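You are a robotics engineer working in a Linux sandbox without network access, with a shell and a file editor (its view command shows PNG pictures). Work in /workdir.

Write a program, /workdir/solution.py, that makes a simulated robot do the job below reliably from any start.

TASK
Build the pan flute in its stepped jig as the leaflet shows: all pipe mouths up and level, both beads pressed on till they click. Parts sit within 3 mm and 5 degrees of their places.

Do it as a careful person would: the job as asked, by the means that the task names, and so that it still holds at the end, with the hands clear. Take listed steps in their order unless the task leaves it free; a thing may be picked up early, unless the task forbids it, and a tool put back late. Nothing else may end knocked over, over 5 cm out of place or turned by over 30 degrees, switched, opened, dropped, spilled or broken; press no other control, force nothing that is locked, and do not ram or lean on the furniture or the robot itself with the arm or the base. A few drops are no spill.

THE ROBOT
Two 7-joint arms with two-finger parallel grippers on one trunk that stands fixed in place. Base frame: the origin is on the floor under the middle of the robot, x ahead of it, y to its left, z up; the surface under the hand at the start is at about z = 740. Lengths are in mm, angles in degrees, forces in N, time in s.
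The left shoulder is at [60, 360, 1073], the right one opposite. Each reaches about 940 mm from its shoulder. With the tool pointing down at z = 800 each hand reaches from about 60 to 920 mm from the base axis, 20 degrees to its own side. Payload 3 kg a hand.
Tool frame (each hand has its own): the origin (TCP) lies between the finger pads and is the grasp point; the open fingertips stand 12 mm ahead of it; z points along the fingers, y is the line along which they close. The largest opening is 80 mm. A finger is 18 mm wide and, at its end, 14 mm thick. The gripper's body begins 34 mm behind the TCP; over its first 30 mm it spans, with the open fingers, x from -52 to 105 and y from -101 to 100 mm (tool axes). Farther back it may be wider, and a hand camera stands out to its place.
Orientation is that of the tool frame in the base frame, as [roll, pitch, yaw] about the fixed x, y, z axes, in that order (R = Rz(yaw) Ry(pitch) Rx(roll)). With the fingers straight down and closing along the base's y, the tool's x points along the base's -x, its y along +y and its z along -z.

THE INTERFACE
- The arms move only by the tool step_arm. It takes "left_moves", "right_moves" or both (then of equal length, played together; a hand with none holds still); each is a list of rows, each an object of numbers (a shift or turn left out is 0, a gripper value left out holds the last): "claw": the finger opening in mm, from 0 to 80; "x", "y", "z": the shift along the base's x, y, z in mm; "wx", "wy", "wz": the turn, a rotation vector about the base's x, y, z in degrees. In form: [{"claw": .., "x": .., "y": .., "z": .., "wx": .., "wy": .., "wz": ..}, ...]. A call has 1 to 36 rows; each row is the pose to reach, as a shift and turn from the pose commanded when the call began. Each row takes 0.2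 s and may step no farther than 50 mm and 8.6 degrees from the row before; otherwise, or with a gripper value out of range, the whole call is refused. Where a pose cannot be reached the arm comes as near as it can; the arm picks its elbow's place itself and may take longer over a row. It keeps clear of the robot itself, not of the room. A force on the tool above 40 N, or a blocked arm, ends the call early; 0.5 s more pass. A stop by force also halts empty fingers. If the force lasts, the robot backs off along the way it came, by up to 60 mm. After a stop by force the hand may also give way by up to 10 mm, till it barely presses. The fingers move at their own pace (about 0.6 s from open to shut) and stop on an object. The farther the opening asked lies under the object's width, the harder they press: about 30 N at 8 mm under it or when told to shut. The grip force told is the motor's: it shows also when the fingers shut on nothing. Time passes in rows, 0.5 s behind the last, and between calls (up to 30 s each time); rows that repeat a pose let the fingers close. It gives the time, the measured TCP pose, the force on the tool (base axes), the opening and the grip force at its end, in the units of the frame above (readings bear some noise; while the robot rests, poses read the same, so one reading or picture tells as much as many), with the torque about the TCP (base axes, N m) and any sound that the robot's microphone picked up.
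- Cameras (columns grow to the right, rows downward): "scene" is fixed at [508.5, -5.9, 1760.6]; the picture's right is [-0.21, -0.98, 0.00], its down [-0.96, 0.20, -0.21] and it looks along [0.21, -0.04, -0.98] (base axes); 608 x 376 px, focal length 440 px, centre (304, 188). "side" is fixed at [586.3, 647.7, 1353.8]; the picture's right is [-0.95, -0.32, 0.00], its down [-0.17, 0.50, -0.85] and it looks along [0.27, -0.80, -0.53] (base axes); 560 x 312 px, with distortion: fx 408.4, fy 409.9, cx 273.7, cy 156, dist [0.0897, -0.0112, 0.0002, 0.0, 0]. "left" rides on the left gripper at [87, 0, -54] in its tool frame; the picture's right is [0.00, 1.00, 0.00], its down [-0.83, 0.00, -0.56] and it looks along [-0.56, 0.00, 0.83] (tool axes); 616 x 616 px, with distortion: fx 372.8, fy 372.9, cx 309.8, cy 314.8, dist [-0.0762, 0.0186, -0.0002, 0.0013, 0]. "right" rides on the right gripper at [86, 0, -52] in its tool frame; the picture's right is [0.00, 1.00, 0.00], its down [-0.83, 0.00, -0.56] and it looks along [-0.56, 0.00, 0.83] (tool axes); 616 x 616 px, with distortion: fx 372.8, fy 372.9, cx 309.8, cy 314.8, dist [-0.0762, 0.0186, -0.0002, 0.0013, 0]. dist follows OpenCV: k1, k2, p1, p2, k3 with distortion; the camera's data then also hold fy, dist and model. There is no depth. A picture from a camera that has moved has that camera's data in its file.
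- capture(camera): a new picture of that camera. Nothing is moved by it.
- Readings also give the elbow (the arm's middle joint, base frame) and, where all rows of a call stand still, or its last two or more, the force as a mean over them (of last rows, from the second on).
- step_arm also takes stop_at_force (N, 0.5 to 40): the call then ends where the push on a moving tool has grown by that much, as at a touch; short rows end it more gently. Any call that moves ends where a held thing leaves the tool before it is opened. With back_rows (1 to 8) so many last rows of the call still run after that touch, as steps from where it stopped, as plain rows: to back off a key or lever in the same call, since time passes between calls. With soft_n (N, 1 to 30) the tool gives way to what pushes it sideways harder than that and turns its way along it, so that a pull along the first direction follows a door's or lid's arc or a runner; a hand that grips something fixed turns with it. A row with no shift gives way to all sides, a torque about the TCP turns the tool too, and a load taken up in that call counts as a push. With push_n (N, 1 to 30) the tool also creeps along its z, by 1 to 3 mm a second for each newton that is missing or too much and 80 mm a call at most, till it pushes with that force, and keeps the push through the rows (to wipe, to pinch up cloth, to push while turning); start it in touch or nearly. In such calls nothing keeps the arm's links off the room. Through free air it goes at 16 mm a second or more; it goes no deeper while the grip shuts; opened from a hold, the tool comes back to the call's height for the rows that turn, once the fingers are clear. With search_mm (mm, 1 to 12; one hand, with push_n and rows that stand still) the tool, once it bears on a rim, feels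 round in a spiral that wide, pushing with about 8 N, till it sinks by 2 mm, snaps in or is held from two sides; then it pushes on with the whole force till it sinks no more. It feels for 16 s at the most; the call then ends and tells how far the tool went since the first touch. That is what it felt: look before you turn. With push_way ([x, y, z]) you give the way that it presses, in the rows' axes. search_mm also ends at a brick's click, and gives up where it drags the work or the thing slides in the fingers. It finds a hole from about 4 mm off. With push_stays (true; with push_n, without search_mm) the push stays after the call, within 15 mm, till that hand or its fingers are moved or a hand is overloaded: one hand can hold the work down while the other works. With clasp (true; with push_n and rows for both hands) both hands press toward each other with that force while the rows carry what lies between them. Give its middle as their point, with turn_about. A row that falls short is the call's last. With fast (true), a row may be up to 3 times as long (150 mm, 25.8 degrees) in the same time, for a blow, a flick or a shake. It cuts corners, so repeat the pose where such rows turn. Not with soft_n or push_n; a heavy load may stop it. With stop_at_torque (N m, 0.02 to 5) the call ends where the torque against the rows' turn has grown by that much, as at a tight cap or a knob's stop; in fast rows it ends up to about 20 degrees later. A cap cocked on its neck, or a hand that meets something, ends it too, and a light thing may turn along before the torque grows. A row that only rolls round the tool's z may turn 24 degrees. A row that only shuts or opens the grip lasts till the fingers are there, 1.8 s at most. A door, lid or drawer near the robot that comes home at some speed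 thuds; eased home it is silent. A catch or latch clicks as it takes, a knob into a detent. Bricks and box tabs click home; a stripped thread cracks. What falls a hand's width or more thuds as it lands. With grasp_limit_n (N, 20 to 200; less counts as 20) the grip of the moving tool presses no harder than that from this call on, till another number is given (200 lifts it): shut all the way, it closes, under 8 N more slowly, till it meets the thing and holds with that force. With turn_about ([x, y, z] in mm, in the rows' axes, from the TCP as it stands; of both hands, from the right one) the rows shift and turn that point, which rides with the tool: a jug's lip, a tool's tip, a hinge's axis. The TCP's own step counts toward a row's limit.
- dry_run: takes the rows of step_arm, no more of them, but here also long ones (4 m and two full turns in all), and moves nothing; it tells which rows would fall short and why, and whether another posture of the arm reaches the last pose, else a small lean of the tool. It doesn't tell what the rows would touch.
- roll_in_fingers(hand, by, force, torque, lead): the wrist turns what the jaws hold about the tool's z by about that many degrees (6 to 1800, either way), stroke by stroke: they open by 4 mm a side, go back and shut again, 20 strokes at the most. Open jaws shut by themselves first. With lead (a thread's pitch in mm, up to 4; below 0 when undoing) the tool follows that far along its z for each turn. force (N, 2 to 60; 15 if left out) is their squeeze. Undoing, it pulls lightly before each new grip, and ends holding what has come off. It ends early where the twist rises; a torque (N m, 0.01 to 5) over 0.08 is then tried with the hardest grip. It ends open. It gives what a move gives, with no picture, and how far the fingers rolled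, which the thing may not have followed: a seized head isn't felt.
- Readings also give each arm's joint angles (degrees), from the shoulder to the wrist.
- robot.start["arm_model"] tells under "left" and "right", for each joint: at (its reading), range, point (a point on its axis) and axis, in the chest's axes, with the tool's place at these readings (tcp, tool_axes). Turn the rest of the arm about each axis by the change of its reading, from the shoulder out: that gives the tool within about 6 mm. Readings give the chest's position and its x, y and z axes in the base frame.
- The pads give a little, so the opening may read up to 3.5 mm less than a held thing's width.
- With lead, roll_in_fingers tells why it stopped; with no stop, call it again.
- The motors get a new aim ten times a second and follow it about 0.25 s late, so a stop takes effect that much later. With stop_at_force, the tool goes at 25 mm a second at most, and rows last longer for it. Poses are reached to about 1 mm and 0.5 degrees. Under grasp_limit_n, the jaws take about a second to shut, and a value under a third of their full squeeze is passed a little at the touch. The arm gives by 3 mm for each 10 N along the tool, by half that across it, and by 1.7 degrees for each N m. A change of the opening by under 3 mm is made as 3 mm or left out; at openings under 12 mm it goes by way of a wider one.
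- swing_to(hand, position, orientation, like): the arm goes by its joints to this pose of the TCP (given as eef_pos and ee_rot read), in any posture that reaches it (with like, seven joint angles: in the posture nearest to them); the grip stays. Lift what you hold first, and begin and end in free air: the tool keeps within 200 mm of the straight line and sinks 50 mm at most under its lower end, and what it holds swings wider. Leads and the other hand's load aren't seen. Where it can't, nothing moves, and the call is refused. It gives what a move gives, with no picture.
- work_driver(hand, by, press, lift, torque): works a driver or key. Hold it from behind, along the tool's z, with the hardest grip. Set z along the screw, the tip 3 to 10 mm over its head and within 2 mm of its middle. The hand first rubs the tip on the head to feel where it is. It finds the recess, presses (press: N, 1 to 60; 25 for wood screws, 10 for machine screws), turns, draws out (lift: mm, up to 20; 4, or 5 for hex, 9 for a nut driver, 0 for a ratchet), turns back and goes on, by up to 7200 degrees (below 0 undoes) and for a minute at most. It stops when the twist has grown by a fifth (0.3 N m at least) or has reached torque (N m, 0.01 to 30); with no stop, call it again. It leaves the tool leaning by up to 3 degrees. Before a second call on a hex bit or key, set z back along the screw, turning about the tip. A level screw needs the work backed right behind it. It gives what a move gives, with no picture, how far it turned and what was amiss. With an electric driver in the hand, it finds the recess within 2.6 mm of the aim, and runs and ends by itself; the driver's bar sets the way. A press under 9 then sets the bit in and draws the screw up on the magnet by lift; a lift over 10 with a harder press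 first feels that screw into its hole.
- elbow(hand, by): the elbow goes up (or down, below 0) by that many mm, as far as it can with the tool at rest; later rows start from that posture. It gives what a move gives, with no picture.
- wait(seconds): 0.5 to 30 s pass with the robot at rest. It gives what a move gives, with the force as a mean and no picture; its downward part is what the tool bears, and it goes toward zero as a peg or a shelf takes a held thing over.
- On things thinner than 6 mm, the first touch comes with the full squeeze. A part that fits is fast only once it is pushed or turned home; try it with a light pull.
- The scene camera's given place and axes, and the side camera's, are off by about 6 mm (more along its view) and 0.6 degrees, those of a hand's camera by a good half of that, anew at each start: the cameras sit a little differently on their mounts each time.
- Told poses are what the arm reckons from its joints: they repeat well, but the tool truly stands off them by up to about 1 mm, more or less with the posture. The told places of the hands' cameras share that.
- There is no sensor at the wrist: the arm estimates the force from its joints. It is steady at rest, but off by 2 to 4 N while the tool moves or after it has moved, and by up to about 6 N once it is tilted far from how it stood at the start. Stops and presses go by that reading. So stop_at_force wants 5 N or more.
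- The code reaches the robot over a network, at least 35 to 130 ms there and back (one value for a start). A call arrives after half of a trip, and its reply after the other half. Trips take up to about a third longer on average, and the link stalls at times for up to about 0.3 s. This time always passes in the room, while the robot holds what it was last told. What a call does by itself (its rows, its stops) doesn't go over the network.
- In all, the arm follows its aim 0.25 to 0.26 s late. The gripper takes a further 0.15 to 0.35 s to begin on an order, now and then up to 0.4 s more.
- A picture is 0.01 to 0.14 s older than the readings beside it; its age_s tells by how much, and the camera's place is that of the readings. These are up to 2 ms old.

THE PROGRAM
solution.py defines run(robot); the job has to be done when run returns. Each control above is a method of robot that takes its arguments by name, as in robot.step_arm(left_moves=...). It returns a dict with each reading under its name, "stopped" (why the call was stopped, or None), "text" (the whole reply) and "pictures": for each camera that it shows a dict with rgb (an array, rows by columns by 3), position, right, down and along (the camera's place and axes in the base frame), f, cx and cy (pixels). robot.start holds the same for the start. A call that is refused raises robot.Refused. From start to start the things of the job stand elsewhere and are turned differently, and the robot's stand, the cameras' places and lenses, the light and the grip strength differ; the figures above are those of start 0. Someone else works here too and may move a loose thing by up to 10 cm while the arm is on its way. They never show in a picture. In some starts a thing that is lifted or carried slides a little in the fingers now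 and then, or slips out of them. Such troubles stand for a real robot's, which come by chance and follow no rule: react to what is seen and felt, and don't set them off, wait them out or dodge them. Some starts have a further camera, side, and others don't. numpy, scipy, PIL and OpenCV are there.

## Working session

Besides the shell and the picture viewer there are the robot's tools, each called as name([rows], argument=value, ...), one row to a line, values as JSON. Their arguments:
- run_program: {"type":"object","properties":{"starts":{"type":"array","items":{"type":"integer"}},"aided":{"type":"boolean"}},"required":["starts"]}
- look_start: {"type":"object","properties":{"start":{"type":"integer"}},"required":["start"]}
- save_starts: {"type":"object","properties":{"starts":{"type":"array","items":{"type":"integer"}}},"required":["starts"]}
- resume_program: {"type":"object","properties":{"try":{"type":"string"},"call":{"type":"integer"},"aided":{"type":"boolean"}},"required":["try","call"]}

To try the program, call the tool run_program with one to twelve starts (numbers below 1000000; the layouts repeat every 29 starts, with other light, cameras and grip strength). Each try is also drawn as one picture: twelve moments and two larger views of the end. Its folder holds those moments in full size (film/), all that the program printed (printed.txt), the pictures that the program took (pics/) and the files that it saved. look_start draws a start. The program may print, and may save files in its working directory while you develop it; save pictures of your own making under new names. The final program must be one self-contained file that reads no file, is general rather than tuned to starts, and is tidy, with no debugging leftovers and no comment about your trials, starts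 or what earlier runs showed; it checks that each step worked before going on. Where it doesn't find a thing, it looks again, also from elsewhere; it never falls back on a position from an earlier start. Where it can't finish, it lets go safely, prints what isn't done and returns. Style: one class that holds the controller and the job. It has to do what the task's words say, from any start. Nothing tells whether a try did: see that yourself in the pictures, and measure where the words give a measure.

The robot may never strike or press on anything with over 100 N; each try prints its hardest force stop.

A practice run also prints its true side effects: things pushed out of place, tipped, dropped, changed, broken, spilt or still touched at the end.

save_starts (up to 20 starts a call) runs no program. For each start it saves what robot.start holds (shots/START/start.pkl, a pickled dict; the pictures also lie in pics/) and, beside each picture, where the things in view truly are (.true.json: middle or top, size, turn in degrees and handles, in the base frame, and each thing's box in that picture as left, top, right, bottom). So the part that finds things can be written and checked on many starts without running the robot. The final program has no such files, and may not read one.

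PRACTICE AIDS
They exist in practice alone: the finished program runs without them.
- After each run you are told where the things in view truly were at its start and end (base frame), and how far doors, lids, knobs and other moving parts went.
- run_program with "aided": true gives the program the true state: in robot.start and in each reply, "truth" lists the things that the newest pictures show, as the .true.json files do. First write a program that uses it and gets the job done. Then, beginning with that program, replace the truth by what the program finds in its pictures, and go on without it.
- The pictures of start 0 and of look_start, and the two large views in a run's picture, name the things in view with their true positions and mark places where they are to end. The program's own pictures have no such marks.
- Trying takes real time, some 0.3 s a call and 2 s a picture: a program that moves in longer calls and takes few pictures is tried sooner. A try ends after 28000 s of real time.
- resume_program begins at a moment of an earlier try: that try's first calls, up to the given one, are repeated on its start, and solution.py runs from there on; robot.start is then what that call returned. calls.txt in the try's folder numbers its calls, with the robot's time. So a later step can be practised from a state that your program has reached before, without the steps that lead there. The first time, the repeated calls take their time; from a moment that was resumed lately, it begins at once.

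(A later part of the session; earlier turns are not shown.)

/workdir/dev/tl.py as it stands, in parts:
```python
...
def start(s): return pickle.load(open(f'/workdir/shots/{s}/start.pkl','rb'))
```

run_program(starts=[600,602,605,607,609,612,613,616,618,621,625,628])

```text
start 600: the program ran to its end; ended at 383 s after 228 calls; force stops 0; side effects: none; picture: runs/041_start600/film.png
truly, at the start (base frame, mm): pegged flute bar middle [654.0, -268.0, 767.0], turned -2.0 degrees; upper flute bar middle [701.0, -169.0, 747.0], turned 3.0 degrees; flute pipe middle [785.0, 198.0, 812.0], turned -90.0 degrees; flute pipe middle [635.0, 198.0, 805.0], turned -90.0 degrees; flute pipe middle [760.0, 242.0, 798.0], turned -90.0 degrees; flute pipe middle [660.0, 242.0, 795.0], turned -90.0 degrees; flute pipe middle [735.0, 198.0, 790.0], turned -90.0 degrees; flute pipe middle [685.0, 198.0, 785.0], turned -90.0 degrees; flute pipe middle [710.0, 242.0, 780.0], turned -90.0 degrees; locking bead middle [664.0, 120.0, 749.0], turned 74.0 degrees; locking bead middle [632.0, -8.0, 749.0], turned 120.0 degrees; teal gift box left front ear middle [613.0, 436.0, 741.0], turned to -0.0 degrees (shut 90.0, open 0.0); teal gift box inner wall middle [715.0, 378.0, 741.0], turned to -0.0 degrees (shut 90.0, open 0.0); teal gift box wall top middle [715.0, 407.0, 741.0], turned to -0.0 degrees (shut 90.0, open 0.0); teal gift box front wall middle [715.0, 436.0, 741.0], turned to -0.0 degrees (shut 90.0, open 0.0); teal gift box left side middle [613.0, 533.0, 741.0], turned to -0.0 degrees (shut 90.0, open 0.0)
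truly, at the end (base frame, mm): pegged flute bar middle [766.0, 15.0, 859.0], turned 90.0 degrees; upper flute bar middle [766.0, 15.0, 869.0], turned 90.0 degrees; flute pipe middle [765.0, 78.0, 828.0], turned -101.0 degrees; flute pipe middle [765.0, 57.0, 835.0], turned -111.0 degrees; flute pipe middle [765.0, 36.0, 842.0], turned -111.0 degrees; flute pipe middle [765.0, 15.0, 845.0], turned -111.0 degrees; flute pipe middle [765.0, -6.0, 850.0], turned -112.0 degrees; flute pipe middle [765.0, -27.0, 855.0], turned -120.0 degrees; flute pipe middle [765.0, -48.0, 860.0], turned -131.0 degrees; locking bead middle [766.0, 105.0, 885.0], turned 23.0 degrees; locking bead middle [766.0, -75.0, 885.0], turned 139.0 degrees
truly, parts that move: teal gift box left front ear turns from 90 (shut) to 0 (open) degrees: -0 at the start, -0 to -0 on the way, -0 at the end; teal gift box inner wall turns from 90 (shut) to 0 (open) degrees: -0 at the start, -0 to -0 on the way, -0 at the end; teal gift box wall top turns from 90 (shut) to 0 (open) degrees: -0 at the start, -0 to -0 on the way, -0 at the end; teal gift box front wall turns from 90 (shut) to 0 (open) degrees: -0 at the start, -0 to -0 on the way, -0 at the end; teal gift box left side turns from 90 (shut) to 0 (open) degrees: -0 at the start, -0 to -0 on the way, -0 at the end; teal gift box right front ear turns from 90 (shut) to 0 (open) degrees: -0 at the start, -0 to -0 on the way, -0 at the end
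The pan flute is built.

start 602: the program ran to its end; ended at 487 s after 298 calls; force stops 0; side effects: none; picture: runs/041_start602/film.png
truly, at the start (base frame, mm): pegged flute bar middle [575.0, 115.0, 767.0], turned 166.0 degrees; upper flute bar middle [331.0, -53.0, 747.0], turned -74.0 degrees; flute pipe middle [748.0, -35.0, 812.0], turned 180.0 degrees; flute pipe middle [748.0, 115.0, 805.0], turned 180.0 degrees; flute pipe middle [792.0, -10.0, 798.0], turned 180.0 degrees; flute pipe middle [792.0, 90.0, 795.0], turned 180.0 degrees; flute pipe middle [748.0, 15.0, 790.0], turned 180.0 degrees; flute pipe middle [748.0, 65.0, 785.0], turned 180.0 degrees; flute pipe middle [792.0, 40.0, 780.0], turned 180.0 degrees; locking bead middle [865.0, -14.0, 749.0], turned 14.0 degrees; locking bead middle [614.0, -121.0, 749.0], turned 94.0 degrees; leaflet middle [626.0, -255.0, 873.0], turned -177.0 degrees
truly, at the end (base frame, mm): pegged flute bar middle [566.0, -15.0, 859.0], turned 0.0 degrees; upper flute bar middle [566.0, -15.0, 869.0], turned 0.0 degrees; flute pipe middle [629.0, -15.0, 828.0], turned 150.0 degrees; flute pipe middle [608.0, -15.0, 835.0], turned 141.0 degrees; flute pipe middle [587.0, -15.0, 841.0], turned 148.0 degrees; flute pipe middle [565.0, -15.0, 845.0], turned -120.0 degrees; flute pipe middle [544.0, -15.0, 850.0], turned -80.0 degrees; flute pipe middle [523.0, -15.0, 855.0], turned -111.0 degrees; flute pipe middle [503.0, -15.0, 859.0], turned -141.0 degrees; locking bead middle [656.0, -15.0, 885.0], turned 109.0 degrees; locking bead middle [476.0, -15.0, 885.0], turned 170.0 degrees
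truly, parts that move: teal gift box inner wall turns from 90 (shut) to 0 (open) degrees: -0 at the start, -0 to -0 on the way, -0 at the end; teal gift box right front ear turns from 90 (shut) to 0 (open) degrees: -0 at the start, -0 to -0 on the way, -0 at the end; teal gift box wall top turns from 90 (shut) to 0 (open) degrees: -0 at the start, -0 to -0 on the way, -0 at the end; teal gift box front wall turns from 90 (shut) to 0 (open) degrees: -0 at the start, -0 to -0 on the way, -0 at the end; teal gift box left front ear turns from 90 (shut) to 0 (open) degrees: -0 at the start, -0 to -0 on the way, -0 at the end
The pan flute is built.

start 605: the program ran to its end; ended at 463 s after 276 calls; force stops 0; side effects: none; picture: runs/041_start605/film.png
truly, at the start (base frame, mm): pegged flute bar middle [386.0, 46.0, 767.0], turned -112.0 degrees; upper flute bar middle [276.0, 35.0, 747.0], turned -106.0 degrees; flute pipe middle [698.0, -85.0, 812.0], turned 180.0 degrees; flute pipe middle [698.0, 65.0, 805.0], turned 180.0 degrees; flute pipe middle [742.0, -60.0, 798.0], turned 180.0 degrees; flute pipe middle [742.0, 40.0, 795.0], turned 180.0 degrees; flute pipe middle [698.0, -35.0, 790.0], turned 180.0 degrees; flute pipe middle [698.0, 15.0, 785.0], turned 180.0 degrees; flute pipe middle [742.0, -10.0, 780.0], turned 180.0 degrees; locking bead middle [566.0, 76.0, 749.0], turned 41.0 degrees; locking bead middle [412.0, -130.0, 749.0], turned -92.0 degrees; leaflet middle [596.0, -315.0, 873.0], turned 176.0 degrees
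truly, at the end (base frame, mm): pegged flute bar middle [516.0, -66.0, 859.0], turned 180.0 degrees; upper flute bar middle [515.0, -66.0, 869.0], turned 180.0 degrees; flute pipe middle [578.0, -65.0, 828.0], turned 141.0 degrees; flute pipe middle [557.0, -65.0, 835.0], turned 111.0 degrees; flute pipe middle [536.0, -65.0, 842.0], turned 120.0 degrees; flute pipe middle [516.0, -65.0, 845.0], turned 110.0 degrees; flute pipe middle [495.0, -66.0, 850.0], turned 120.0 degrees; flute pipe middle [473.0, -65.0, 855.0], turned 115.0 degrees; flute pipe middle [453.0, -65.0, 859.0], turned 120.0 degrees; locking bead middle [606.0, -66.0, 885.0], turned 85.0 degrees; locking bead middle [426.0, -66.0, 885.0], turned -170.0 degrees
truly, parts that move: teal gift box inner wall turns from 90 (shut) to 0 (open) degrees: -0 at the start, -0 to -0 on the way, -0 at the end; teal gift box wall top turns from 90 (shut) to 0 (open) degrees: -0 at the start, -0 to -0 on the way, -0 at the end; teal gift box right front ear turns from 90 (shut) to 0 (open) degrees: -0 at the start, -0 to -0 on the way, -0 at the end; teal gift box front wall turns from 90 (shut) to 0 (open) degrees: -0 at the start, -0 to -0 on the way, -0 at the end; teal gift box left front ear turns from 90 (shut) to 0 (open) degrees: -0 at the start, -0 to -0 on the way, -0 at the end
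The pan flute is built.

start 607: the program ran to its end; ended at 648 s after 370 calls; force stops 0; side effects: none; picture: runs/041_start607/film.png
truly, at the start (base frame, mm): pegged flute bar middle [591.0, -209.0, 767.0], turned 103.0 degrees; upper flute bar middle [672.0, -405.0, 747.0], turned -21.0 degrees; flute pipe middle [785.0, -2.0, 812.0], turned -90.0 degrees; flute pipe middle [635.0, -2.0, 805.0], turned -90.0 degrees; flute pipe middle [760.0, 42.0, 798.0], turned -90.0 degrees; flute pipe middle [660.0, 42.0, 795.0], turned -90.0 degrees; flute pipe middle [735.0, -2.0, 790.0], turned -90.0 degrees; flute pipe middle [685.0, -2.0, 785.0], turned -90.0 degrees; flute pipe middle [710.0, 42.0, 780.0], turned -90.0 degrees; locking bead middle [851.0, -159.0, 749.0], turned 80.0 degrees; locking bead middle [617.0, -64.0, 749.0], turned 12.0 degrees; teal gift box left front ear middle [613.0, 236.0, 741.0], turned to -0.0 degrees (shut 90.0, open 0.0); teal gift box inner wall middle [715.0, 179.0, 741.0], turned to -0.0 degrees (shut 90.0, open 0.0); teal gift box wall top middle [715.0, 207.0, 741.0], turned to -0.0 degrees (shut 90.0, open 0.0); teal gift box front wall middle [715.0, 236.0, 741.0], turned to -0.0 degrees (shut 90.0, open 0.0); teal gift box left side middle [613.0, 333.0, 741.0], turned to -0.0 degrees (shut 90.0, open 0.0)
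truly, at the end (base frame, mm): pegged flute bar middle [765.0, -185.0, 859.0], turned 90.0 degrees; upper flute bar middle [766.0, -185.0, 869.0], turned 90.0 degrees; flute pipe middle [766.0, -122.0, 828.0], turned -30.0 degrees; flute pipe middle [766.0, -143.0, 835.0], turned -88.0 degrees; flute pipe middle [766.0, -164.0, 842.0], turned -38.0 degrees; flute pipe middle [765.0, -185.0, 845.0], turned -88.0 degrees; flute pipe middle [766.0, -206.0, 850.0], turned -80.0 degrees; flute pipe middle [765.0, -227.0, 855.0], turned -88.0 degrees; flute pipe middle [766.0, -248.0, 860.0], turned -89.0 degrees; locking bead middle [766.0, -275.0, 885.0], turned 72.0 degrees; locking bead middle [765.0, -95.0, 885.0], turned 2.0 degrees
truly, parts that move: teal gift box left front ear turns from 90 (shut) to 0 (open) degrees: -0 at the start, -0 to -0 on the way, -0 at the end; teal gift box inner wall turns from 90 (shut) to 0 (open) degrees: -0 at the start, -0 to -0 on the way, -0 at the end; teal gift box wall top turns from 90 (shut) to 0 (open) degrees: -0 at the start, -0 to -0 on the way, -0 at the end; teal gift box front wall turns from 90 (shut) to 0 (open) degrees: -0 at the start, -0 to -0 on the way, -0 at the end; teal gift box left side turns from 90 (shut) to 0 (open) degrees: -0 at the start, -0 to -0 on the way, -0 at the end; teal gift box right front ear turns from 90 (shut) to 0 (open) degrees: -0 at the start, -0 to -0 on the way, -0 at the end
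The pan flute is built.

start 609: the program ran to its end; ended at 380 s after 227 calls; force stops 0; side effects: none; picture: runs/041_start609/film.png
truly, at the start (base frame, mm): pegged flute bar middle [719.0, -247.0, 767.0], turned -2.0 degrees; upper flute bar middle [827.0, -349.0, 747.0], turned -8.0 degrees; flute pipe middle [785.0, 98.0, 812.0], turned -90.0 degrees; flute pipe middle [635.0, 98.0, 805.0], turned -90.0 degrees; flute pipe middle [760.0, 142.0, 798.0], turned -90.0 degrees; flute pipe middle [660.0, 142.0, 795.0], turned -90.0 degrees; flute pipe middle [735.0, 98.0, 790.0], turned -90.0 degrees; flute pipe middle [685.0, 98.0, 785.0], turned -90.0 degrees; flute pipe middle [710.0, 142.0, 780.0], turned -90.0 degrees; locking bead middle [910.0, 118.0, 749.0], turned 25.0 degrees; locking bead middle [656.0, -24.0, 749.0], turned 157.0 degrees; teal gift box inner wall middle [715.0, 278.0, 741.0], turned to -0.0 degrees (shut 90.0, open 0.0); teal gift box left front ear middle [613.0, 336.0, 741.0], turned to -0.0 degrees (shut 90.0, open 0.0); teal gift box wall top middle [715.0, 307.0, 741.0], turned to -0.0 degrees (shut 90.0, open 0.0); teal gift box front wall middle [715.0, 336.0, 741.0], turned to -0.0 degrees (shut 90.0, open 0.0); teal gift box left side middle [613.0, 433.0, 741.0], turned to -0.0 degrees (shut 90.0, open 0.0)
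truly, at the end (base frame, mm): pegged flute bar middle [766.0, -85.0, 859.0], turned -90.0 degrees; upper flute bar middle [766.0, -85.0, 869.0], turned -90.0 degrees; flute pipe middle [765.0, -22.0, 828.0], turned -70.0 degrees; flute pipe middle [765.0, -42.0, 835.0], turned -100.0 degrees; flute pipe middle [765.0, -64.0, 841.0], turned -40.0 degrees; flute pipe middle [765.0, -85.0, 845.0], turned -100.0 degrees; flute pipe middle [765.0, -106.0, 850.0], turned -51.0 degrees; flute pipe middle [765.0, -126.0, 855.0], turned -90.0 degrees; flute pipe middle [765.0, -148.0, 860.0], turned -51.0 degrees; locking bead middle [766.0, 5.0, 885.0], turned -51.0 degrees; locking bead middle [766.0, -175.0, 885.0], turned -164.0 degrees
truly, parts that move: teal gift box inner wall turns from 90 (shut) to 0 (open) degrees: -0 at the start, -0 to -0 on the way, -0 at the end; teal gift box left front ear turns from 90 (shut) to 0 (open) degrees: -0 at the start, -0 to -0 on the way, -0 at the end; teal gift box wall top turns from 90 (shut) to 0 (open) degrees: -0 at the start, -0 to -0 on the way, -0 at the end; teal gift box front wall turns from 90 (shut) to 0 (open) degrees: -0 at the start, -0 to -0 on the way, -0 at the end; teal gift box left side turns from 90 (shut) to 0 (open) degrees: -0 at the start, -0 to -0 on the way, -0 at the end; teal gift box right front ear turns from 90 (shut) to 0 (open) degrees: -0 at the start, -0 to -0 on the way, -0 at the end
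The pan flute is built.

start 612: the program ran to its end; ended at 658 s after 378 calls; force stops 0; side effects: none; picture: runs/041_start612/film.png
truly, at the start (base frame, mm): pegged flute bar middle [626.0, 35.0, 767.0], turned -36.0 degrees; upper flute bar middle [745.0, -251.0, 747.0], turned 161.0 degrees; flute pipe middle [785.0, 148.0, 812.0], turned -90.0 degrees; flute pipe middle [635.0, 148.0, 805.0], turned -90.0 degrees; flute pipe middle [760.0, 192.0, 798.0], turned -90.0 degrees; flute pipe middle [660.0, 192.0, 795.0], turned -90.0 degrees; flute pipe middle [735.0, 148.0, 790.0], turned -90.0 degrees; flute pipe middle [685.0, 148.0, 785.0], turned -90.0 degrees; flute pipe middle [710.0, 192.0, 780.0], turned -90.0 degrees; locking bead middle [816.0, 98.0, 749.0], turned -89.0 degrees; locking bead middle [837.0, -61.0, 749.0], turned 9.0 degrees; teal gift box left front ear middle [613.0, 386.0, 741.0], turned to -0.0 degrees (shut 90.0, open 0.0); teal gift box inner wall middle [715.0, 328.0, 741.0], turned to -0.0 degrees (shut 90.0, open 0.0); teal gift box wall top middle [715.0, 357.0, 741.0], turned to -0.0 degrees (shut 90.0, open 0.0); teal gift box front wall middle [715.0, 386.0, 741.0], turned to -0.0 degrees (shut 90.0, open 0.0); teal gift box left side middle [613.0, 483.0, 741.0], turned to -0.0 degrees (shut 90.0, open 0.0)
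truly, at the end (base frame, mm): pegged flute bar middle [766.0, -36.0, 859.0], turned 90.0 degrees; upper flute bar middle [765.0, -36.0, 869.0], turned -90.0 degrees; flute pipe middle [765.0, 28.0, 828.0], turned -83.0 degrees; flute pipe middle [765.0, 7.0, 835.0], turned -120.0 degrees; flute pipe middle [765.0, -14.0, 842.0], turned -119.0 degrees; flute pipe middle [765.0, -35.0, 845.0], turned -139.0 degrees; flute pipe middle [765.0, -57.0, 850.0], turned -111.0 degrees; flute pipe middle [765.0, -78.0, 855.0], turned -20.0 degrees; flute pipe middle [765.0, -98.0, 860.0], turned -32.0 degrees; locking bead middle [766.0, 54.0, 885.0], turned -43.0 degrees; locking bead middle [766.0, -126.0, 885.0], turned 33.0 degrees
truly, parts that move: teal gift box left front ear turns from 90 (shut) to 0 (open) degrees: -0 at the start, -0 to -0 on the way, -0 at the end; teal gift box inner wall turns from 90 (shut) to 0 (open) degrees: -0 at the start, -0 to -0 on the way, -0 at the end; teal gift box wall top turns from 90 (shut) to 0 (open) degrees: -0 at the start, -0 to -0 on the way, -0 at the end; teal gift box front wall turns from 90 (shut) to 0 (open) degrees: -0 at the start, -0 to -0 on the way, -0 at the end; teal gift box left side turns from 90 (shut) to 0 (open) degrees: -0 at the start, -0 to -0 on the way, -0 at the end; teal gift box right front ear turns from 90 (shut) to 0 (open) degrees: -0 at the start, -0 to -0 on the way, -0 at the end
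The pan flute is built.

start 613: the program ran to its end; ended at 365 s after 229 calls; force stops 0; side effects: none; picture: runs/041_start613/film.png
truly, at the start (base frame, mm): pegged flute bar middle [359.0, -63.0, 767.0], turned -93.0 degrees; upper flute bar middle [271.0, -44.0, 747.0], turned -91.0 degrees; flute pipe middle [698.0, -85.0, 812.0], turned 180.0 degrees; flute pipe middle [698.0, 65.0, 805.0], turned 180.0 degrees; flute pipe middle [742.0, -60.0, 798.0], turned 180.0 degrees; flute pipe middle [742.0, 40.0, 795.0], turned 180.0 degrees; flute pipe middle [698.0, -35.0, 790.0], turned 180.0 degrees; flute pipe middle [698.0, 15.0, 785.0], turned 180.0 degrees; flute pipe middle [742.0, -10.0, 780.0], turned 180.0 degrees; locking bead middle [390.0, 86.0, 749.0], turned -65.0 degrees; locking bead middle [595.0, 80.0, 749.0], turned -51.0 degrees; leaflet middle [495.0, -327.0, 873.0], turned 172.0 degrees
truly, at the end (base frame, mm): pegged flute bar middle [516.0, -65.0, 859.0], turned 180.0 degrees; upper flute bar middle [515.0, -64.0, 869.0], turned -180.0 degrees; flute pipe middle [578.0, -65.0, 828.0], turned 170.0 degrees; flute pipe middle [557.0, -64.0, 835.0], turned 111.0 degrees; flute pipe middle [537.0, -65.0, 842.0], turned 120.0 degrees; flute pipe middle [515.0, -65.0, 845.0], turned 110.0 degrees; flute pipe middle [494.0, -65.0, 850.0], turned 120.0 degrees; flute pipe middle [473.0, -65.0, 855.0], turned 111.0 degrees; flute pipe middle [453.0, -65.0, 860.0], turned 121.0 degrees; locking bead middle [426.0, -65.0, 885.0], turned -131.0 degrees; locking bead middle [606.0, -65.0, 885.0], turned -115.0 degrees; leaflet middle [495.0, -327.0, 873.0], turned 172.0 degrees
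truly, parts that move: teal gift box inner wall turns from 90 (shut) to 0 (open) degrees: -0 at the start, -0 to -0 on the way, -0 at the end; teal gift box wall top turns from 90 (shut) to 0 (open) degrees: -0 at the start, -0 to -0 on the way, -0 at the end; teal gift box left front ear turns from 90 (shut) to 0 (open) degrees: -0 at the start, -0 to -0 on the way, -0 at the end; teal gift box front wall turns from 90 (shut) to 0 (open) degrees: -0 at the start, -0 to -0 on the way, -0 at the end; teal gift box right front ear turns from 90 (shut) to 0 (open) degrees: -0 at the start, -0 to -0 on the way, -0 at the end
The pan flute is built.

start 616: the program ran to its end; ended at 397 s after 238 calls; force stops 0; side effects: none; picture: runs/041_start616/film.png
truly, at the start (base frame, mm): pegged flute bar middle [439.0, 153.0, 767.0], turned 12.0 degrees; upper flute bar middle [267.0, 129.0, 747.0], turned -84.0 degrees; flute pipe middle [698.0, 15.0, 812.0], turned 180.0 degrees; flute pipe middle [698.0, 165.0, 805.0], turned 180.0 degrees; flute pipe middle [742.0, 40.0, 798.0], turned 180.0 degrees; flute pipe middle [742.0, 140.0, 795.0], turned 180.0 degrees; flute pipe middle [698.0, 65.0, 790.0], turned 180.0 degrees; flute pipe middle [698.0, 115.0, 785.0], turned 180.0 degrees; flute pipe middle [742.0, 90.0, 780.0], turned 180.0 degrees; locking bead middle [534.0, -72.0, 749.0], turned -53.0 degrees; locking bead middle [657.0, -91.0, 749.0], turned -168.0 degrees; leaflet middle [600.0, -258.0, 873.0], turned -170.0 degrees
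truly, at the end (base frame, mm): pegged flute bar middle [515.0, 35.0, 859.0], turned 0.0 degrees; upper flute bar middle [516.0, 35.0, 869.0], turned 180.0 degrees; flute pipe middle [579.0, 35.0, 828.0], turned -140.0 degrees; flute pipe middle [557.0, 35.0, 835.0], turned -131.0 degrees; flute pipe middle [536.0, 35.0, 842.0], turned -120.0 degrees; flute pipe middle [515.0, 35.0, 845.0], turned -133.0 degrees; flute pipe middle [495.0, 35.0, 850.0], turned -150.0 degrees; flute pipe middle [473.0, 35.0, 855.0], turned -112.0 degrees; flute pipe middle [452.0, 35.0, 860.0], turned -120.0 degrees; locking bead middle [425.0, 35.0, 885.0], turned 21.0 degrees; locking bead middle [605.0, 35.0, 885.0], turned -72.0 degrees
truly, parts that move: teal gift box inner wall turns from 90 (shut) to 0 (open) degrees: -0 at the start, -0 to -0 on the way, -0 at the end; teal gift box wall top turns from 90 (shut) to 0 (open) degrees: -0 at the start, -0 to -0 on the way, -0 at the end; teal gift box left front ear turns from 90 (shut) to 0 (open) degrees: -0 at the start, -0 to -0 on the way, -0 at the end; teal gift box front wall turns from 90 (shut) to 0 (open) degrees: -0 at the start, -0 to -0 on the way, -0 at the end; teal gift box right front ear turns from 90 (shut) to 0 (open) degrees: -0 at the start, -0 to -0 on the way, -0 at the end
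The pan flute is built.

start 618: the program ran to its end; ended at 354 s after 218 calls; force stops 0; side effects: none; picture: runs/041_start618/film.png
truly, at the start (base frame, mm): pegged flute bar middle [716.0, -251.0, 767.0], turned -177.0 degrees; upper flute bar middle [769.0, -332.0, 747.0], turned 10.0 degrees; flute pipe middle [785.0, 98.0, 812.0], turned -90.0 degrees; flute pipe middle [635.0, 98.0, 805.0], turned -90.0 degrees; flute pipe middle [760.0, 142.0, 798.0], turned -90.0 degrees; flute pipe middle [660.0, 142.0, 795.0], turned -90.0 degrees; flute pipe middle [735.0, 98.0, 790.0], turned -90.0 degrees; flute pipe middle [685.0, 98.0, 785.0], turned -90.0 degrees; flute pipe middle [710.0, 142.0, 780.0], turned -90.0 degrees; locking bead middle [652.0, -18.0, 749.0], turned 108.0 degrees; locking bead middle [655.0, -64.0, 749.0], turned 93.0 degrees; teal gift box left front ear middle [613.0, 336.0, 741.0], turned to -0.0 degrees (shut 90.0, open 0.0); teal gift box left side middle [613.0, 433.0, 741.0], turned to -0.0 degrees (shut 90.0, open 0.0); teal gift box front wall middle [715.0, 336.0, 741.0], turned to -0.0 degrees (shut 90.0, open 0.0); teal gift box wall top middle [715.0, 307.0, 741.0], turned to -0.0 degrees (shut 90.0, open 0.0); teal gift box inner wall middle [715.0, 278.0, 741.0], turned to -0.0 degrees (shut 90.0, open 0.0)
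truly, at the end (base frame, mm): pegged flute bar middle [766.0, -85.0, 859.0], turned 90.0 degrees; upper flute bar middle [766.0, -86.0, 869.0], turned 90.0 degrees; flute pipe middle [765.0, -22.0, 828.0], turned -51.0 degrees; flute pipe middle [765.0, -43.0, 835.0], turned -100.0 degrees; flute pipe middle [765.0, -65.0, 842.0], turned -19.0 degrees; flute pipe middle [765.0, -85.0, 845.0], turned -101.0 degrees; flute pipe middle [765.0, -107.0, 850.0], turned 0.0 degrees; flute pipe middle [765.0, -127.0, 855.0], turned -89.0 degrees; flute pipe middle [765.0, -148.0, 859.0], turned -51.0 degrees; locking bead middle [766.0, 5.0, 885.0], turned 156.0 degrees; locking bead middle [766.0, -175.0, 885.0], turned 127.0 degrees
truly, parts that move: teal gift box left front ear turns from 90 (shut) to 0 (open) degrees: -0 at the start, -0 to -0 on the way, -0 at the end; teal gift box left side turns from 90 (shut) to 0 (open) degrees: -0 at the start, -0 to -0 on the way, -0 at the end; teal gift box front wall turns from 90 (shut) to 0 (open) degrees: -0 at the start, -0 to -0 on the way, -0 at the end; teal gift box wall top turns from 90 (shut) to 0 (open) degrees: -0 at the start, -0 to -0 on the way, -0 at the end; teal gift box inner wall turns from 90 (shut) to 0 (open) degrees: -0 at the start, -0 to -0 on the way, -0 at the end; teal gift box right front ear turns from 90 (shut) to 0 (open) degrees: -0 at the start, -0 to -0 on the way, -0 at the end
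The pan flute is built.

start 621: the program ran to its end; ended at 566 s after 324 calls; force stops 0; side effects: none; picture: runs/041_start621/film.png
truly, at the start (base frame, mm): pegged flute bar middle [701.0, -223.0, 767.0], turned 8.0 degrees; upper flute bar middle [751.0, -301.0, 747.0], turned 0.0 degrees; flute pipe middle [835.0, 148.0, 812.0], turned -90.0 degrees; flute pipe middle [685.0, 148.0, 805.0], turned -90.0 degrees; flute pipe middle [810.0, 192.0, 798.0], turned -90.0 degrees; flute pipe middle [710.0, 192.0, 795.0], turned -90.0 degrees; flute pipe middle [785.0, 148.0, 790.0], turned -90.0 degrees; flute pipe middle [735.0, 148.0, 785.0], turned -90.0 degrees; flute pipe middle [760.0, 192.0, 780.0], turned -90.0 degrees; locking bead middle [890.0, 74.0, 749.0], turned -28.0 degrees; locking bead middle [728.0, 21.0, 749.0], turned 154.0 degrees; teal gift box left front ear middle [663.0, 386.0, 741.0], turned to -0.0 degrees (shut 90.0, open 0.0); teal gift box left side middle [663.0, 483.0, 741.0], turned to -0.0 degrees (shut 90.0, open 0.0); teal gift box inner wall middle [765.0, 329.0, 741.0], turned to -0.0 degrees (shut 90.0, open 0.0); teal gift box wall top middle [765.0, 357.0, 741.0], turned to -0.0 degrees (shut 90.0, open 0.0); teal gift box front wall middle [765.0, 386.0, 741.0], turned to -0.0 degrees (shut 90.0, open 0.0)
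truly, at the end (base frame, mm): pegged flute bar middle [816.0, -34.0, 859.0], turned 90.0 degrees; upper flute bar middle [816.0, -35.0, 869.0], turned 90.0 degrees; flute pipe middle [815.0, 28.0, 828.0], turned -91.0 degrees; flute pipe middle [815.0, 7.0, 835.0], turned -90.0 degrees; flute pipe middle [815.0, -14.0, 842.0], turned -129.0 degrees; flute pipe middle [815.0, -35.0, 845.0], turned -49.0 degrees; flute pipe middle [816.0, -56.0, 850.0], turned -40.0 degrees; flute pipe middle [815.0, -77.0, 855.0], turned -20.0 degrees; flute pipe middle [815.0, -98.0, 859.0], turned -31.0 degrees; locking bead middle [816.0, 56.0, 885.0], turned -4.0 degrees; locking bead middle [816.0, -124.0, 885.0], turned -166.0 degrees
truly, parts that move: teal gift box left front ear turns from 90 (shut) to 0 (open) degrees: -0 at the start, -0 to -0 on the way, -0 at the end; teal gift box left side turns from 90 (shut) to 0 (open) degrees: -0 at the start, -0 to -0 on the way, -0 at the end; teal gift box inner wall turns from 90 (shut) to 0 (open) degrees: -0 at the start, -0 to -0 on the way, -0 at the end; teal gift box wall top turns from 90 (shut) to 0 (open) degrees: -0 at the start, -0 to -0 on the way, -0 at the end; teal gift box front wall turns from 90 (shut) to 0 (open) degrees: -0 at the start, -0 to -0 on the way, -0 at the end; teal gift box right front ear turns from 90 (shut) to 0 (open) degrees: -0 at the start, -0 to -0 on the way, -0 at the end
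The pan flute is built.

start 625: the program ran to its end; ended at 854 s after 474 calls; force stops 0; side effects: none; picture: runs/041_start625/film.png
truly, at the start (base frame, mm): pegged flute bar middle [552.0, -92.0, 767.0], turned 95.0 degrees; upper flute bar middle [832.0, -342.0, 747.0], turned -153.0 degrees; flute pipe middle [785.0, 48.0, 812.0], turned -90.0 degrees; flute pipe middle [635.0, 48.0, 805.0], turned -90.0 degrees; flute pipe middle [760.0, 92.0, 798.0], turned -90.0 degrees; flute pipe middle [660.0, 92.0, 795.0], turned -90.0 degrees; flute pipe middle [735.0, 48.0, 790.0], turned -90.0 degrees; flute pipe middle [685.0, 48.0, 785.0], turned -90.0 degrees; flute pipe middle [710.0, 92.0, 780.0], turned -90.0 degrees; locking bead middle [721.0, 157.0, 749.0], turned -143.0 degrees; locking bead middle [651.0, -20.0, 749.0], turned -14.0 degrees; teal gift box left front ear middle [613.0, 286.0, 741.0], turned to -0.0 degrees (shut 90.0, open 0.0); teal gift box inner wall middle [715.0, 228.0, 741.0], turned to -0.0 degrees (shut 90.0, open 0.0); teal gift box wall top middle [715.0, 257.0, 741.0], turned to -0.0 degrees (shut 90.0, open 0.0); teal gift box front wall middle [715.0, 286.0, 741.0], turned to -0.0 degrees (shut 90.0, open 0.0); teal gift box left side middle [613.0, 383.0, 741.0], turned to -0.0 degrees (shut 90.0, open 0.0)
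truly, at the end (base frame, mm): pegged flute bar middle [765.0, -135.0, 859.0], turned 90.0 degrees; upper flute bar middle [766.0, -135.0, 869.0], turned -90.0 degrees; flute pipe middle [765.0, -72.0, 828.0], turned -49.0 degrees; flute pipe middle [766.0, -93.0, 835.0], turned -79.0 degrees; flute pipe middle [765.0, -114.0, 841.0], turned -38.0 degrees; flute pipe middle [765.0, -135.0, 845.0], turned -88.0 degrees; flute pipe middle [765.0, -156.0, 850.0], turned 11.0 degrees; flute pipe middle [765.0, -177.0, 855.0], turned -89.0 degrees; flute pipe middle [765.0, -198.0, 860.0], turned -71.0 degrees; locking bead middle [766.0, -45.0, 885.0], turned -70.0 degrees; locking bead middle [765.0, -225.0, 885.0], turned -21.0 degrees
truly, parts that move: teal gift box left front ear turns from 90 (shut) to 0 (open) degrees: -0 at the start, -0 to -0 on the way, -0 at the end; teal gift box inner wall turns from 90 (shut) to 0 (open) degrees: -0 at the start, -0 to -0 on the way, -0 at the end; teal gift box wall top turns from 90 (shut) to 0 (open) degrees: -0 at the start, -0 to -0 on the way, -0 at the end; teal gift box front wall turns from 90 (shut) to 0 (open) degrees: -0 at the start, -0 to -0 on the way, -0 at the end; teal gift box left side turns from 90 (shut) to 0 (open) degrees: -0 at the start, -0 to -0 on the way, -0 at the end; teal gift box right front ear turns from 90 (shut) to 0 (open) degrees: -0 at the start, -0 to -0 on the way, -0 at the end
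The pan flute is built.

start 628: the program ran to its end; ended at 475 s after 301 calls; force stops 0; side effects: none; picture: runs/041_start628/film.png
truly, at the start (base frame, mm): pegged flute bar middle [715.0, -279.0, 767.0], turned 4.0 degrees; upper flute bar middle [714.0, -346.0, 747.0], turned -175.0 degrees; flute pipe middle [785.0, 98.0, 812.0], turned -90.0 degrees; flute pipe middle [635.0, 98.0, 805.0], turned -90.0 degrees; flute pipe middle [760.0, 142.0, 798.0], turned -90.0 degrees; flute pipe middle [660.0, 142.0, 795.0], turned -90.0 degrees; flute pipe middle [735.0, 98.0, 790.0], turned -90.0 degrees; flute pipe middle [685.0, 98.0, 785.0], turned -90.0 degrees; flute pipe middle [710.0, 142.0, 780.0], turned -90.0 degrees; locking bead middle [831.0, -67.0, 749.0], turned -100.0 degrees; locking bead middle [570.0, -95.0, 749.0], turned 168.0 degrees; teal gift box left front ear middle [613.0, 336.0, 741.0], turned to -0.0 degrees (shut 90.0, open 0.0)
truly, at the end (base frame, mm): pegged flute bar middle [765.0, -85.0, 859.0], turned -90.0 degrees; upper flute bar middle [766.0, -84.0, 869.0], turned -90.0 degrees; flute pipe middle [766.0, -22.0, 827.0], turned -79.0 degrees; flute pipe middle [766.0, -43.0, 835.0], turned -101.0 degrees; flute pipe middle [766.0, -64.0, 842.0], turned -18.0 degrees; flute pipe middle [765.0, -85.0, 845.0], turned -101.0 degrees; flute pipe middle [765.0, -106.0, 850.0], turned 0.0 degrees; flute pipe middle [765.0, -127.0, 855.0], turned -89.0 degrees; flute pipe middle [765.0, -148.0, 859.0], turned -51.0 degrees; locking bead middle [765.0, -175.0, 885.0], turned -152.0 degrees; locking bead middle [766.0, 5.0, 885.0], turned 164.0 degrees
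truly, parts that move: teal gift box left front ear turns from 90 (shut) to 0 (open) degrees: -0 at the start, -0 to -0 on the way, -0 at the end; teal gift box inner wall turns from 90 (shut) to 0 (open) degrees: -0 at the start, -0 to -0 on the way, -0 at the end; teal gift box wall top turns from 90 (shut) to 0 (open) degrees: -0 at the start, -0 to -0 on the way, -0 at the end; teal gift box front wall turns from 90 (shut) to 0 (open) degrees: -0 at the start, -0 to -0 on the way, -0 at the end; teal gift box right front ear turns from 90 (shut) to 0 (open) degrees: -0 at the start, -0 to -0 on the way, -0 at the end
The pan flute is built.
```

```bash
cd /workdir && ls runs/041_start625 runs/041_start625/pics | head -20; ls runs/041_start625/pics | wc -l; cat runs/041_start625/pics/$(ls runs/041_start625/pics | grep json | sed -n 10p) | head -c 700; python - <<'E'
import glob
for r in sorted(glob.glob('/workdir/runs/041_*')):
    L=[l.split() for l in open(r+'/calls.txt') if l[0].isdigit()]
    print(r[-3:],len(L),''.join({'step_arm':'.','capture':'c'}.get(l[-1],'E') for l in L))
E
```

```text
runs/041_start625:
calls.txt
film
film.png
pics
printed.txt
solution.py

runs/041_start625/pics:
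000_left.json
000_left.png
000_right.json
000_right.png
000_scene.json
000_scene.png
000_side.json
000_side.png
004_scene.json
004_scene.png
006_right.json
304
{"position": [681.4, 6.0, 1154.3], "right": [0.8653, 0.5012, -0.0007], "down": [0.4573, -0.789, 0.4104], "along": [0.2051, -0.3555, -0.9119], "f": 372.8, "cx": 309.8, "cy": 314.8, "fy": 372.9, "dist": [-0.0762, 0.0186, -0.0002, 0.0013, 0], "model": "radial", "age_s": 0.035}600 228 ..c.c.c.c.c.c..c.c.c.c.c.c..c..c.c.c..c..c..c..c..c.c.c..c..c.c..c..c.c.c..c..c.c..c..c.c.c..c..c.c..c..c.c.c..c..c.c..c..c.c.c..c..c.c..c..c.c.c..c..c.c..c..c.c.c..c..c..c..c..c.c.c..c..c.c..c..c.c.c..c...c..c..c..c.c.c..c...c.
602 298 ..c.c.c.c.c.c.c..c..c.c....c.Ec..c..c.c.c..c..c.c..c..c......c......c......c......c......c......c......c......c.c.c..c..c.c..c..c.c.c..c..c.c..c..c.c.c..c..c..c.c.c.c.c.c..c..c.c.c..c..c.c..c..c.c.c..c..c.c..c..c.c.c..c..c.c..c..c.c.c..c..c.c..c..c.c.c..c..c.c..c..c.c.c..c...c..c..c..c.c.c..c...c.
605 276 ..c.c.c.c.c.c.c..c....c.c.c.c.c..c..c.c.c..c..c.c..c..c......c......c......c......c......c.c.c..c..c.c..c..c.c.c..c..c.c..c..c.c.c..c..c.c..c..c.c.c..c..c.c..c..c.c.c..c..c.c..c..c.c.c..c..c.c..c..c.c.c..c..c.c..c..c.c.c..c..c..c.c.c.c.c.c..c..c.c.c..c....c.c..c..c.c.c..c..c.
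607 370 ..c.c.c.c.c.c.c..c..c..c.c.c..c..c.c..c..c.c.c..c..c.c..c..c.c.c..c..c.c..c..c.c.c..c..c.c..c..c.c.c..c..c.c..c..c.c.c..c..c.c..c..c.c.c..c..c.c..c..c.c.c..c..c.c..c..c.c.c..c..c.c..c..c.c.c..c..c.c.c.c.c.c..c..c......c......c......c......c......c......c......c......c......c......c......c......c......c.c.c..c..c.c.c.c.c..c.c.c.c.c.c..c..c.c....c...c..c..c.c.c..c....c.
609 227 ..c.c.c.c.c.c..c..c..c.c.c..c..c.c..c..c.c.c..c..c.c..c..c.c.c..c..c.c..c..c.c.c..c..c.c..c..c.c.c..c..c.c..c..c.c.c..c..c.c..c..c.c.c..c..c.c..c..c.c.c..c..c.c..c..c.c.c..c..c.c..c..c.c.c..c....c..c.c.c.c.c.c..c..c..c.c..c..c.
612 378 ..c.c.c.c.c.c.c..c..c.c.c..c..c..c.c.c.c.c.c..c..c......c......c......c......c......c......c.c......c......c......c.c......c......c......c......c......c......c......c......c.c.c..c..c.c..c..c.c.c..c..c.c..c..c.c.c..c..c.c..c..c.c.c..c..c.c..c..c.c.c..c..c..c..c..c.c.c..c..c.c..c..c.c.c..c..c.c..c..c...c.c.c.c.c..c..c.c.c..c..c.c..c..c.c.c..c...c..c..c..c.c.c..c.....c.......c.
613 229 ..c.c.c.c.c.c.c..c..c.c....c.c..c..c.c.c..c..c.c..c..c.c.c..c..c.c..c..c.c.c..c..c.c..c..c.c.c..c..c.c..c..c.c.c..c..c.c..c..c.c.c..c..c.c..c..c.c.c..c..c.c..c..c.c.c..c..c.c..c..c.c.c..c..c.c..c..c.c.c..c...c.c..c..c.c.c..c...c.
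616 238 ..c.c.c.c.c.c.c..c..c.c.c..c..c.c..c..c.c.c..c..c.c..c..c.c.c..c..c.c..c..c.c.c..c..c.c..c..c.c.c..c..c.c..c..c.c.c..c..c.c..c..c.c.c..c..c.c..c..c.c.c..c..c..c.c.c.c.c.c..c.c.c.c.c..c..c.c.c..c..c.c..c..c.c.c..c....c.c..c..c.c.c..c....c.
618 218 ..c.c.c.c.c.c..c..c..c.c.c..c..c.c..c..c.c.c..c..c.c..c..c.c.c..c..c.c..c..c..c.c..c..c.c..c..c.c.c..c..c.c..c..c.c.c..c..c.c..c..c.c.c..c..c.c..c..c.c.c..c..c.c..c..c.c.c..c..c.c..c..c.c.c..c....c.c..c..c.c.c..c....c.
621 324 ..c.c.c.c.c.c.c..c..c.c.c..c..c..c.c.c.c.c.c..c..c......c......c......c......c......c......c......c......c......c......c......c......c......c.c.c..c..c..c..c..c.c.c..c..c..c..c..c.c.c..c..c..c..c..c.c.c..c..c.c..c..c.c.c..c..c.c..c..c.c.c..c..c.c..c..c..c.c..c..c..c..c..c..c.c..c..c.c..c..c.c.c..c....c..c..c..c.c.c..c...c.
625 474 ..c.c.c.c.c.c.c..c..c.c.c..c..c.c..c..c.c.c..c..c.c..c..c.c.c..c..c.c..c..c.c.c..c..c.c..c..c.c.c..c..c.c..c..c.c.c..c..c.c..c..c.c.c..c..c.c..c..c.c.c..c..c.c..c..c.c.c..c..c.c..c..c.c.c..c....c..c.c.c.c.c.c..c.c.c.c.c..c..c...c.c..c..c..c......c......c......c......c......c......c......c......c......c......c......c......c......c......c.c.c.c.c.c......c......c......c......c......c......c......c.c.c.c.c.c......c.c......c.c.c..c..c.c.c.c.c..c....c.c.c.c.c..c..c.c.c..c..c.
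628 301 ..c.c.c.c.c.c..c..c..c.c.c..c..c.c..c..c......c......c......c......c......c......c......c......c......c......c......c......c.c.c..c..c.c..c..c.c.c..c..c.c..c..c..c.c..c..c.c..c..c.c.c..c..c.c..c..c.c.c..c..c.c..c..c.c.c..c..c.c..c..c.c.c..c..c.c..c..c.c.c..c..c.c..c..c.c.c..c....c.c..c..c.c.c..c...c.
```

View /workdir/runs/041_start625/film.png

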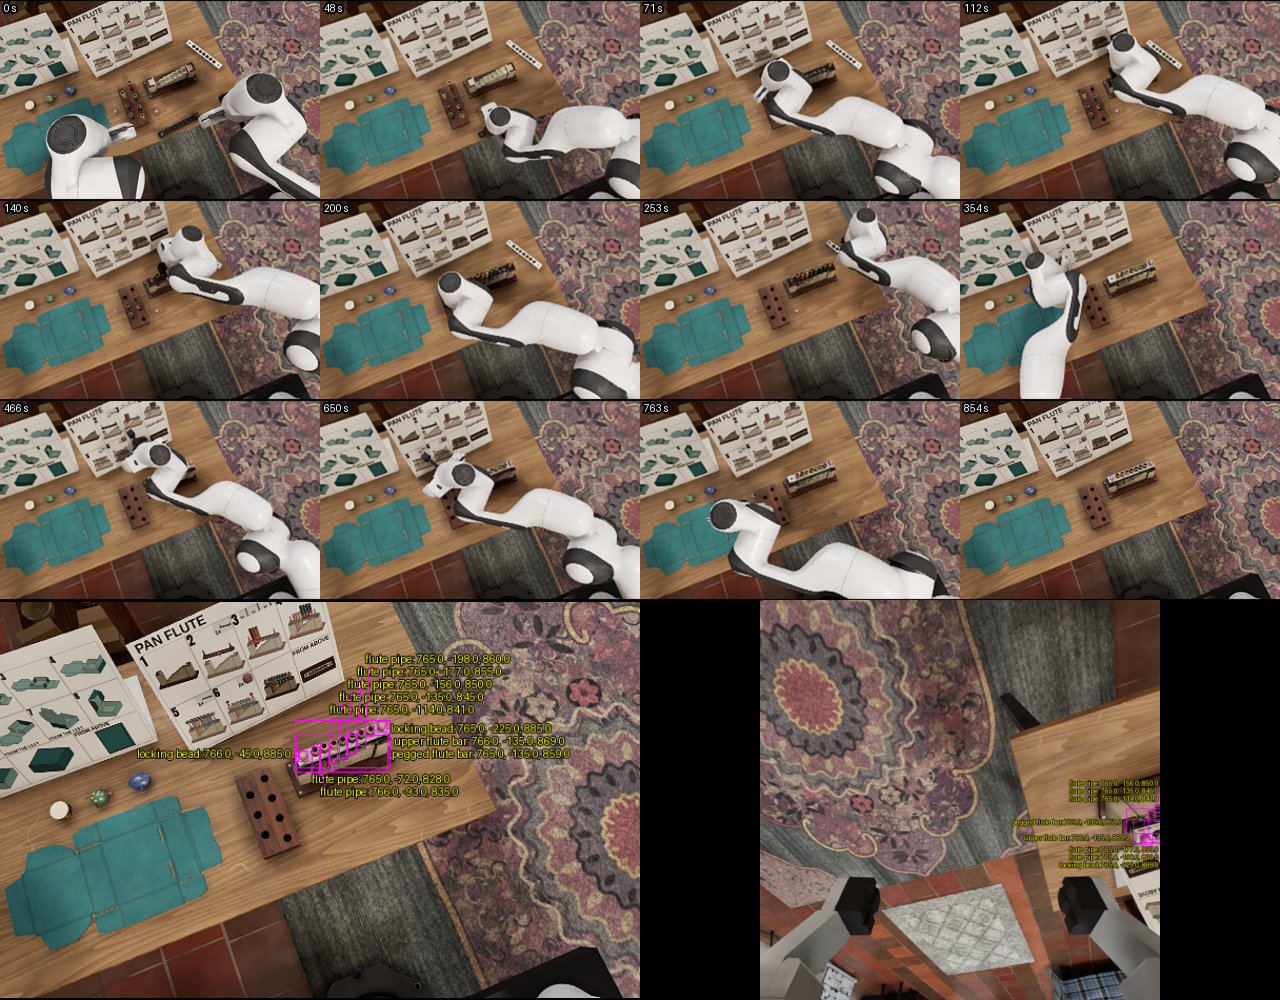

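```bash
cd /workdir && cat > dev/fin.py <<'E'
import sys,glob,cv2,numpy as np,os
rows=[]
for a in sys.argv[1:]:
    run,lo,hi=a.split(':'); fs=[f for f in sorted(glob.glob(f'/workdir/runs/{run}/pics/*.png')) if int(lo)<=int(os.path.basename(f)[:3])<=int(hi)][:7]
    ims=[]
    for f in fs:
        im=cv2.resize(cv2.imread(f),(280,280),interpolation=cv2.INTER_AREA); cv2.putText(im,run[-3:]+' '+os.path.basename(f)[:5],(4,16),0,.55,(255,255,0),2); ims.append(im)
    rows.append(np.hstack(ims+[np.zeros((280,280,3),np.uint8)]*(7-len(ims))))
cv2.imwrite('/workdir/v/m.png',np.vstack(rows))
E
python - <<'E'
import glob,re
for r in sorted(glob.glob('/workdir/runs/041_*')):
    s=''.join({'step_arm':'.','capture':'c'}.get(l.split()[-1],'E') for l in open(r+'/calls.txt') if l[0].isdigit())
    print(r[-3:],[(m.start()+1,m.group().count('c')) for m in re.finditer(r'(\.c){4,}',s)])
E
python dev/fin.py 041_start605:15:32 041_start607:191:210 041_start612:294:316 041_start616:166:184 041_start625:205:226
```

```text
600 [(2, 6), (15, 6)]
602 [(2, 7), (159, 6)]
605 [(2, 7), (22, 5), (228, 6)]
607 [(2, 7), (195, 6), (312, 5), (323, 6)]
609 [(2, 6), (198, 6)]
612 [(2, 7), (33, 6), (303, 5)]
613 [(2, 7)]
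616 [(2, 7), (159, 6), (172, 5)]
618 [(2, 6)]
621 [(2, 7), (33, 6)]
625 [(2, 7), (197, 6), (210, 5), (337, 6), (396, 6), (432, 5), (448, 5)]
628 [(2, 6)]
```

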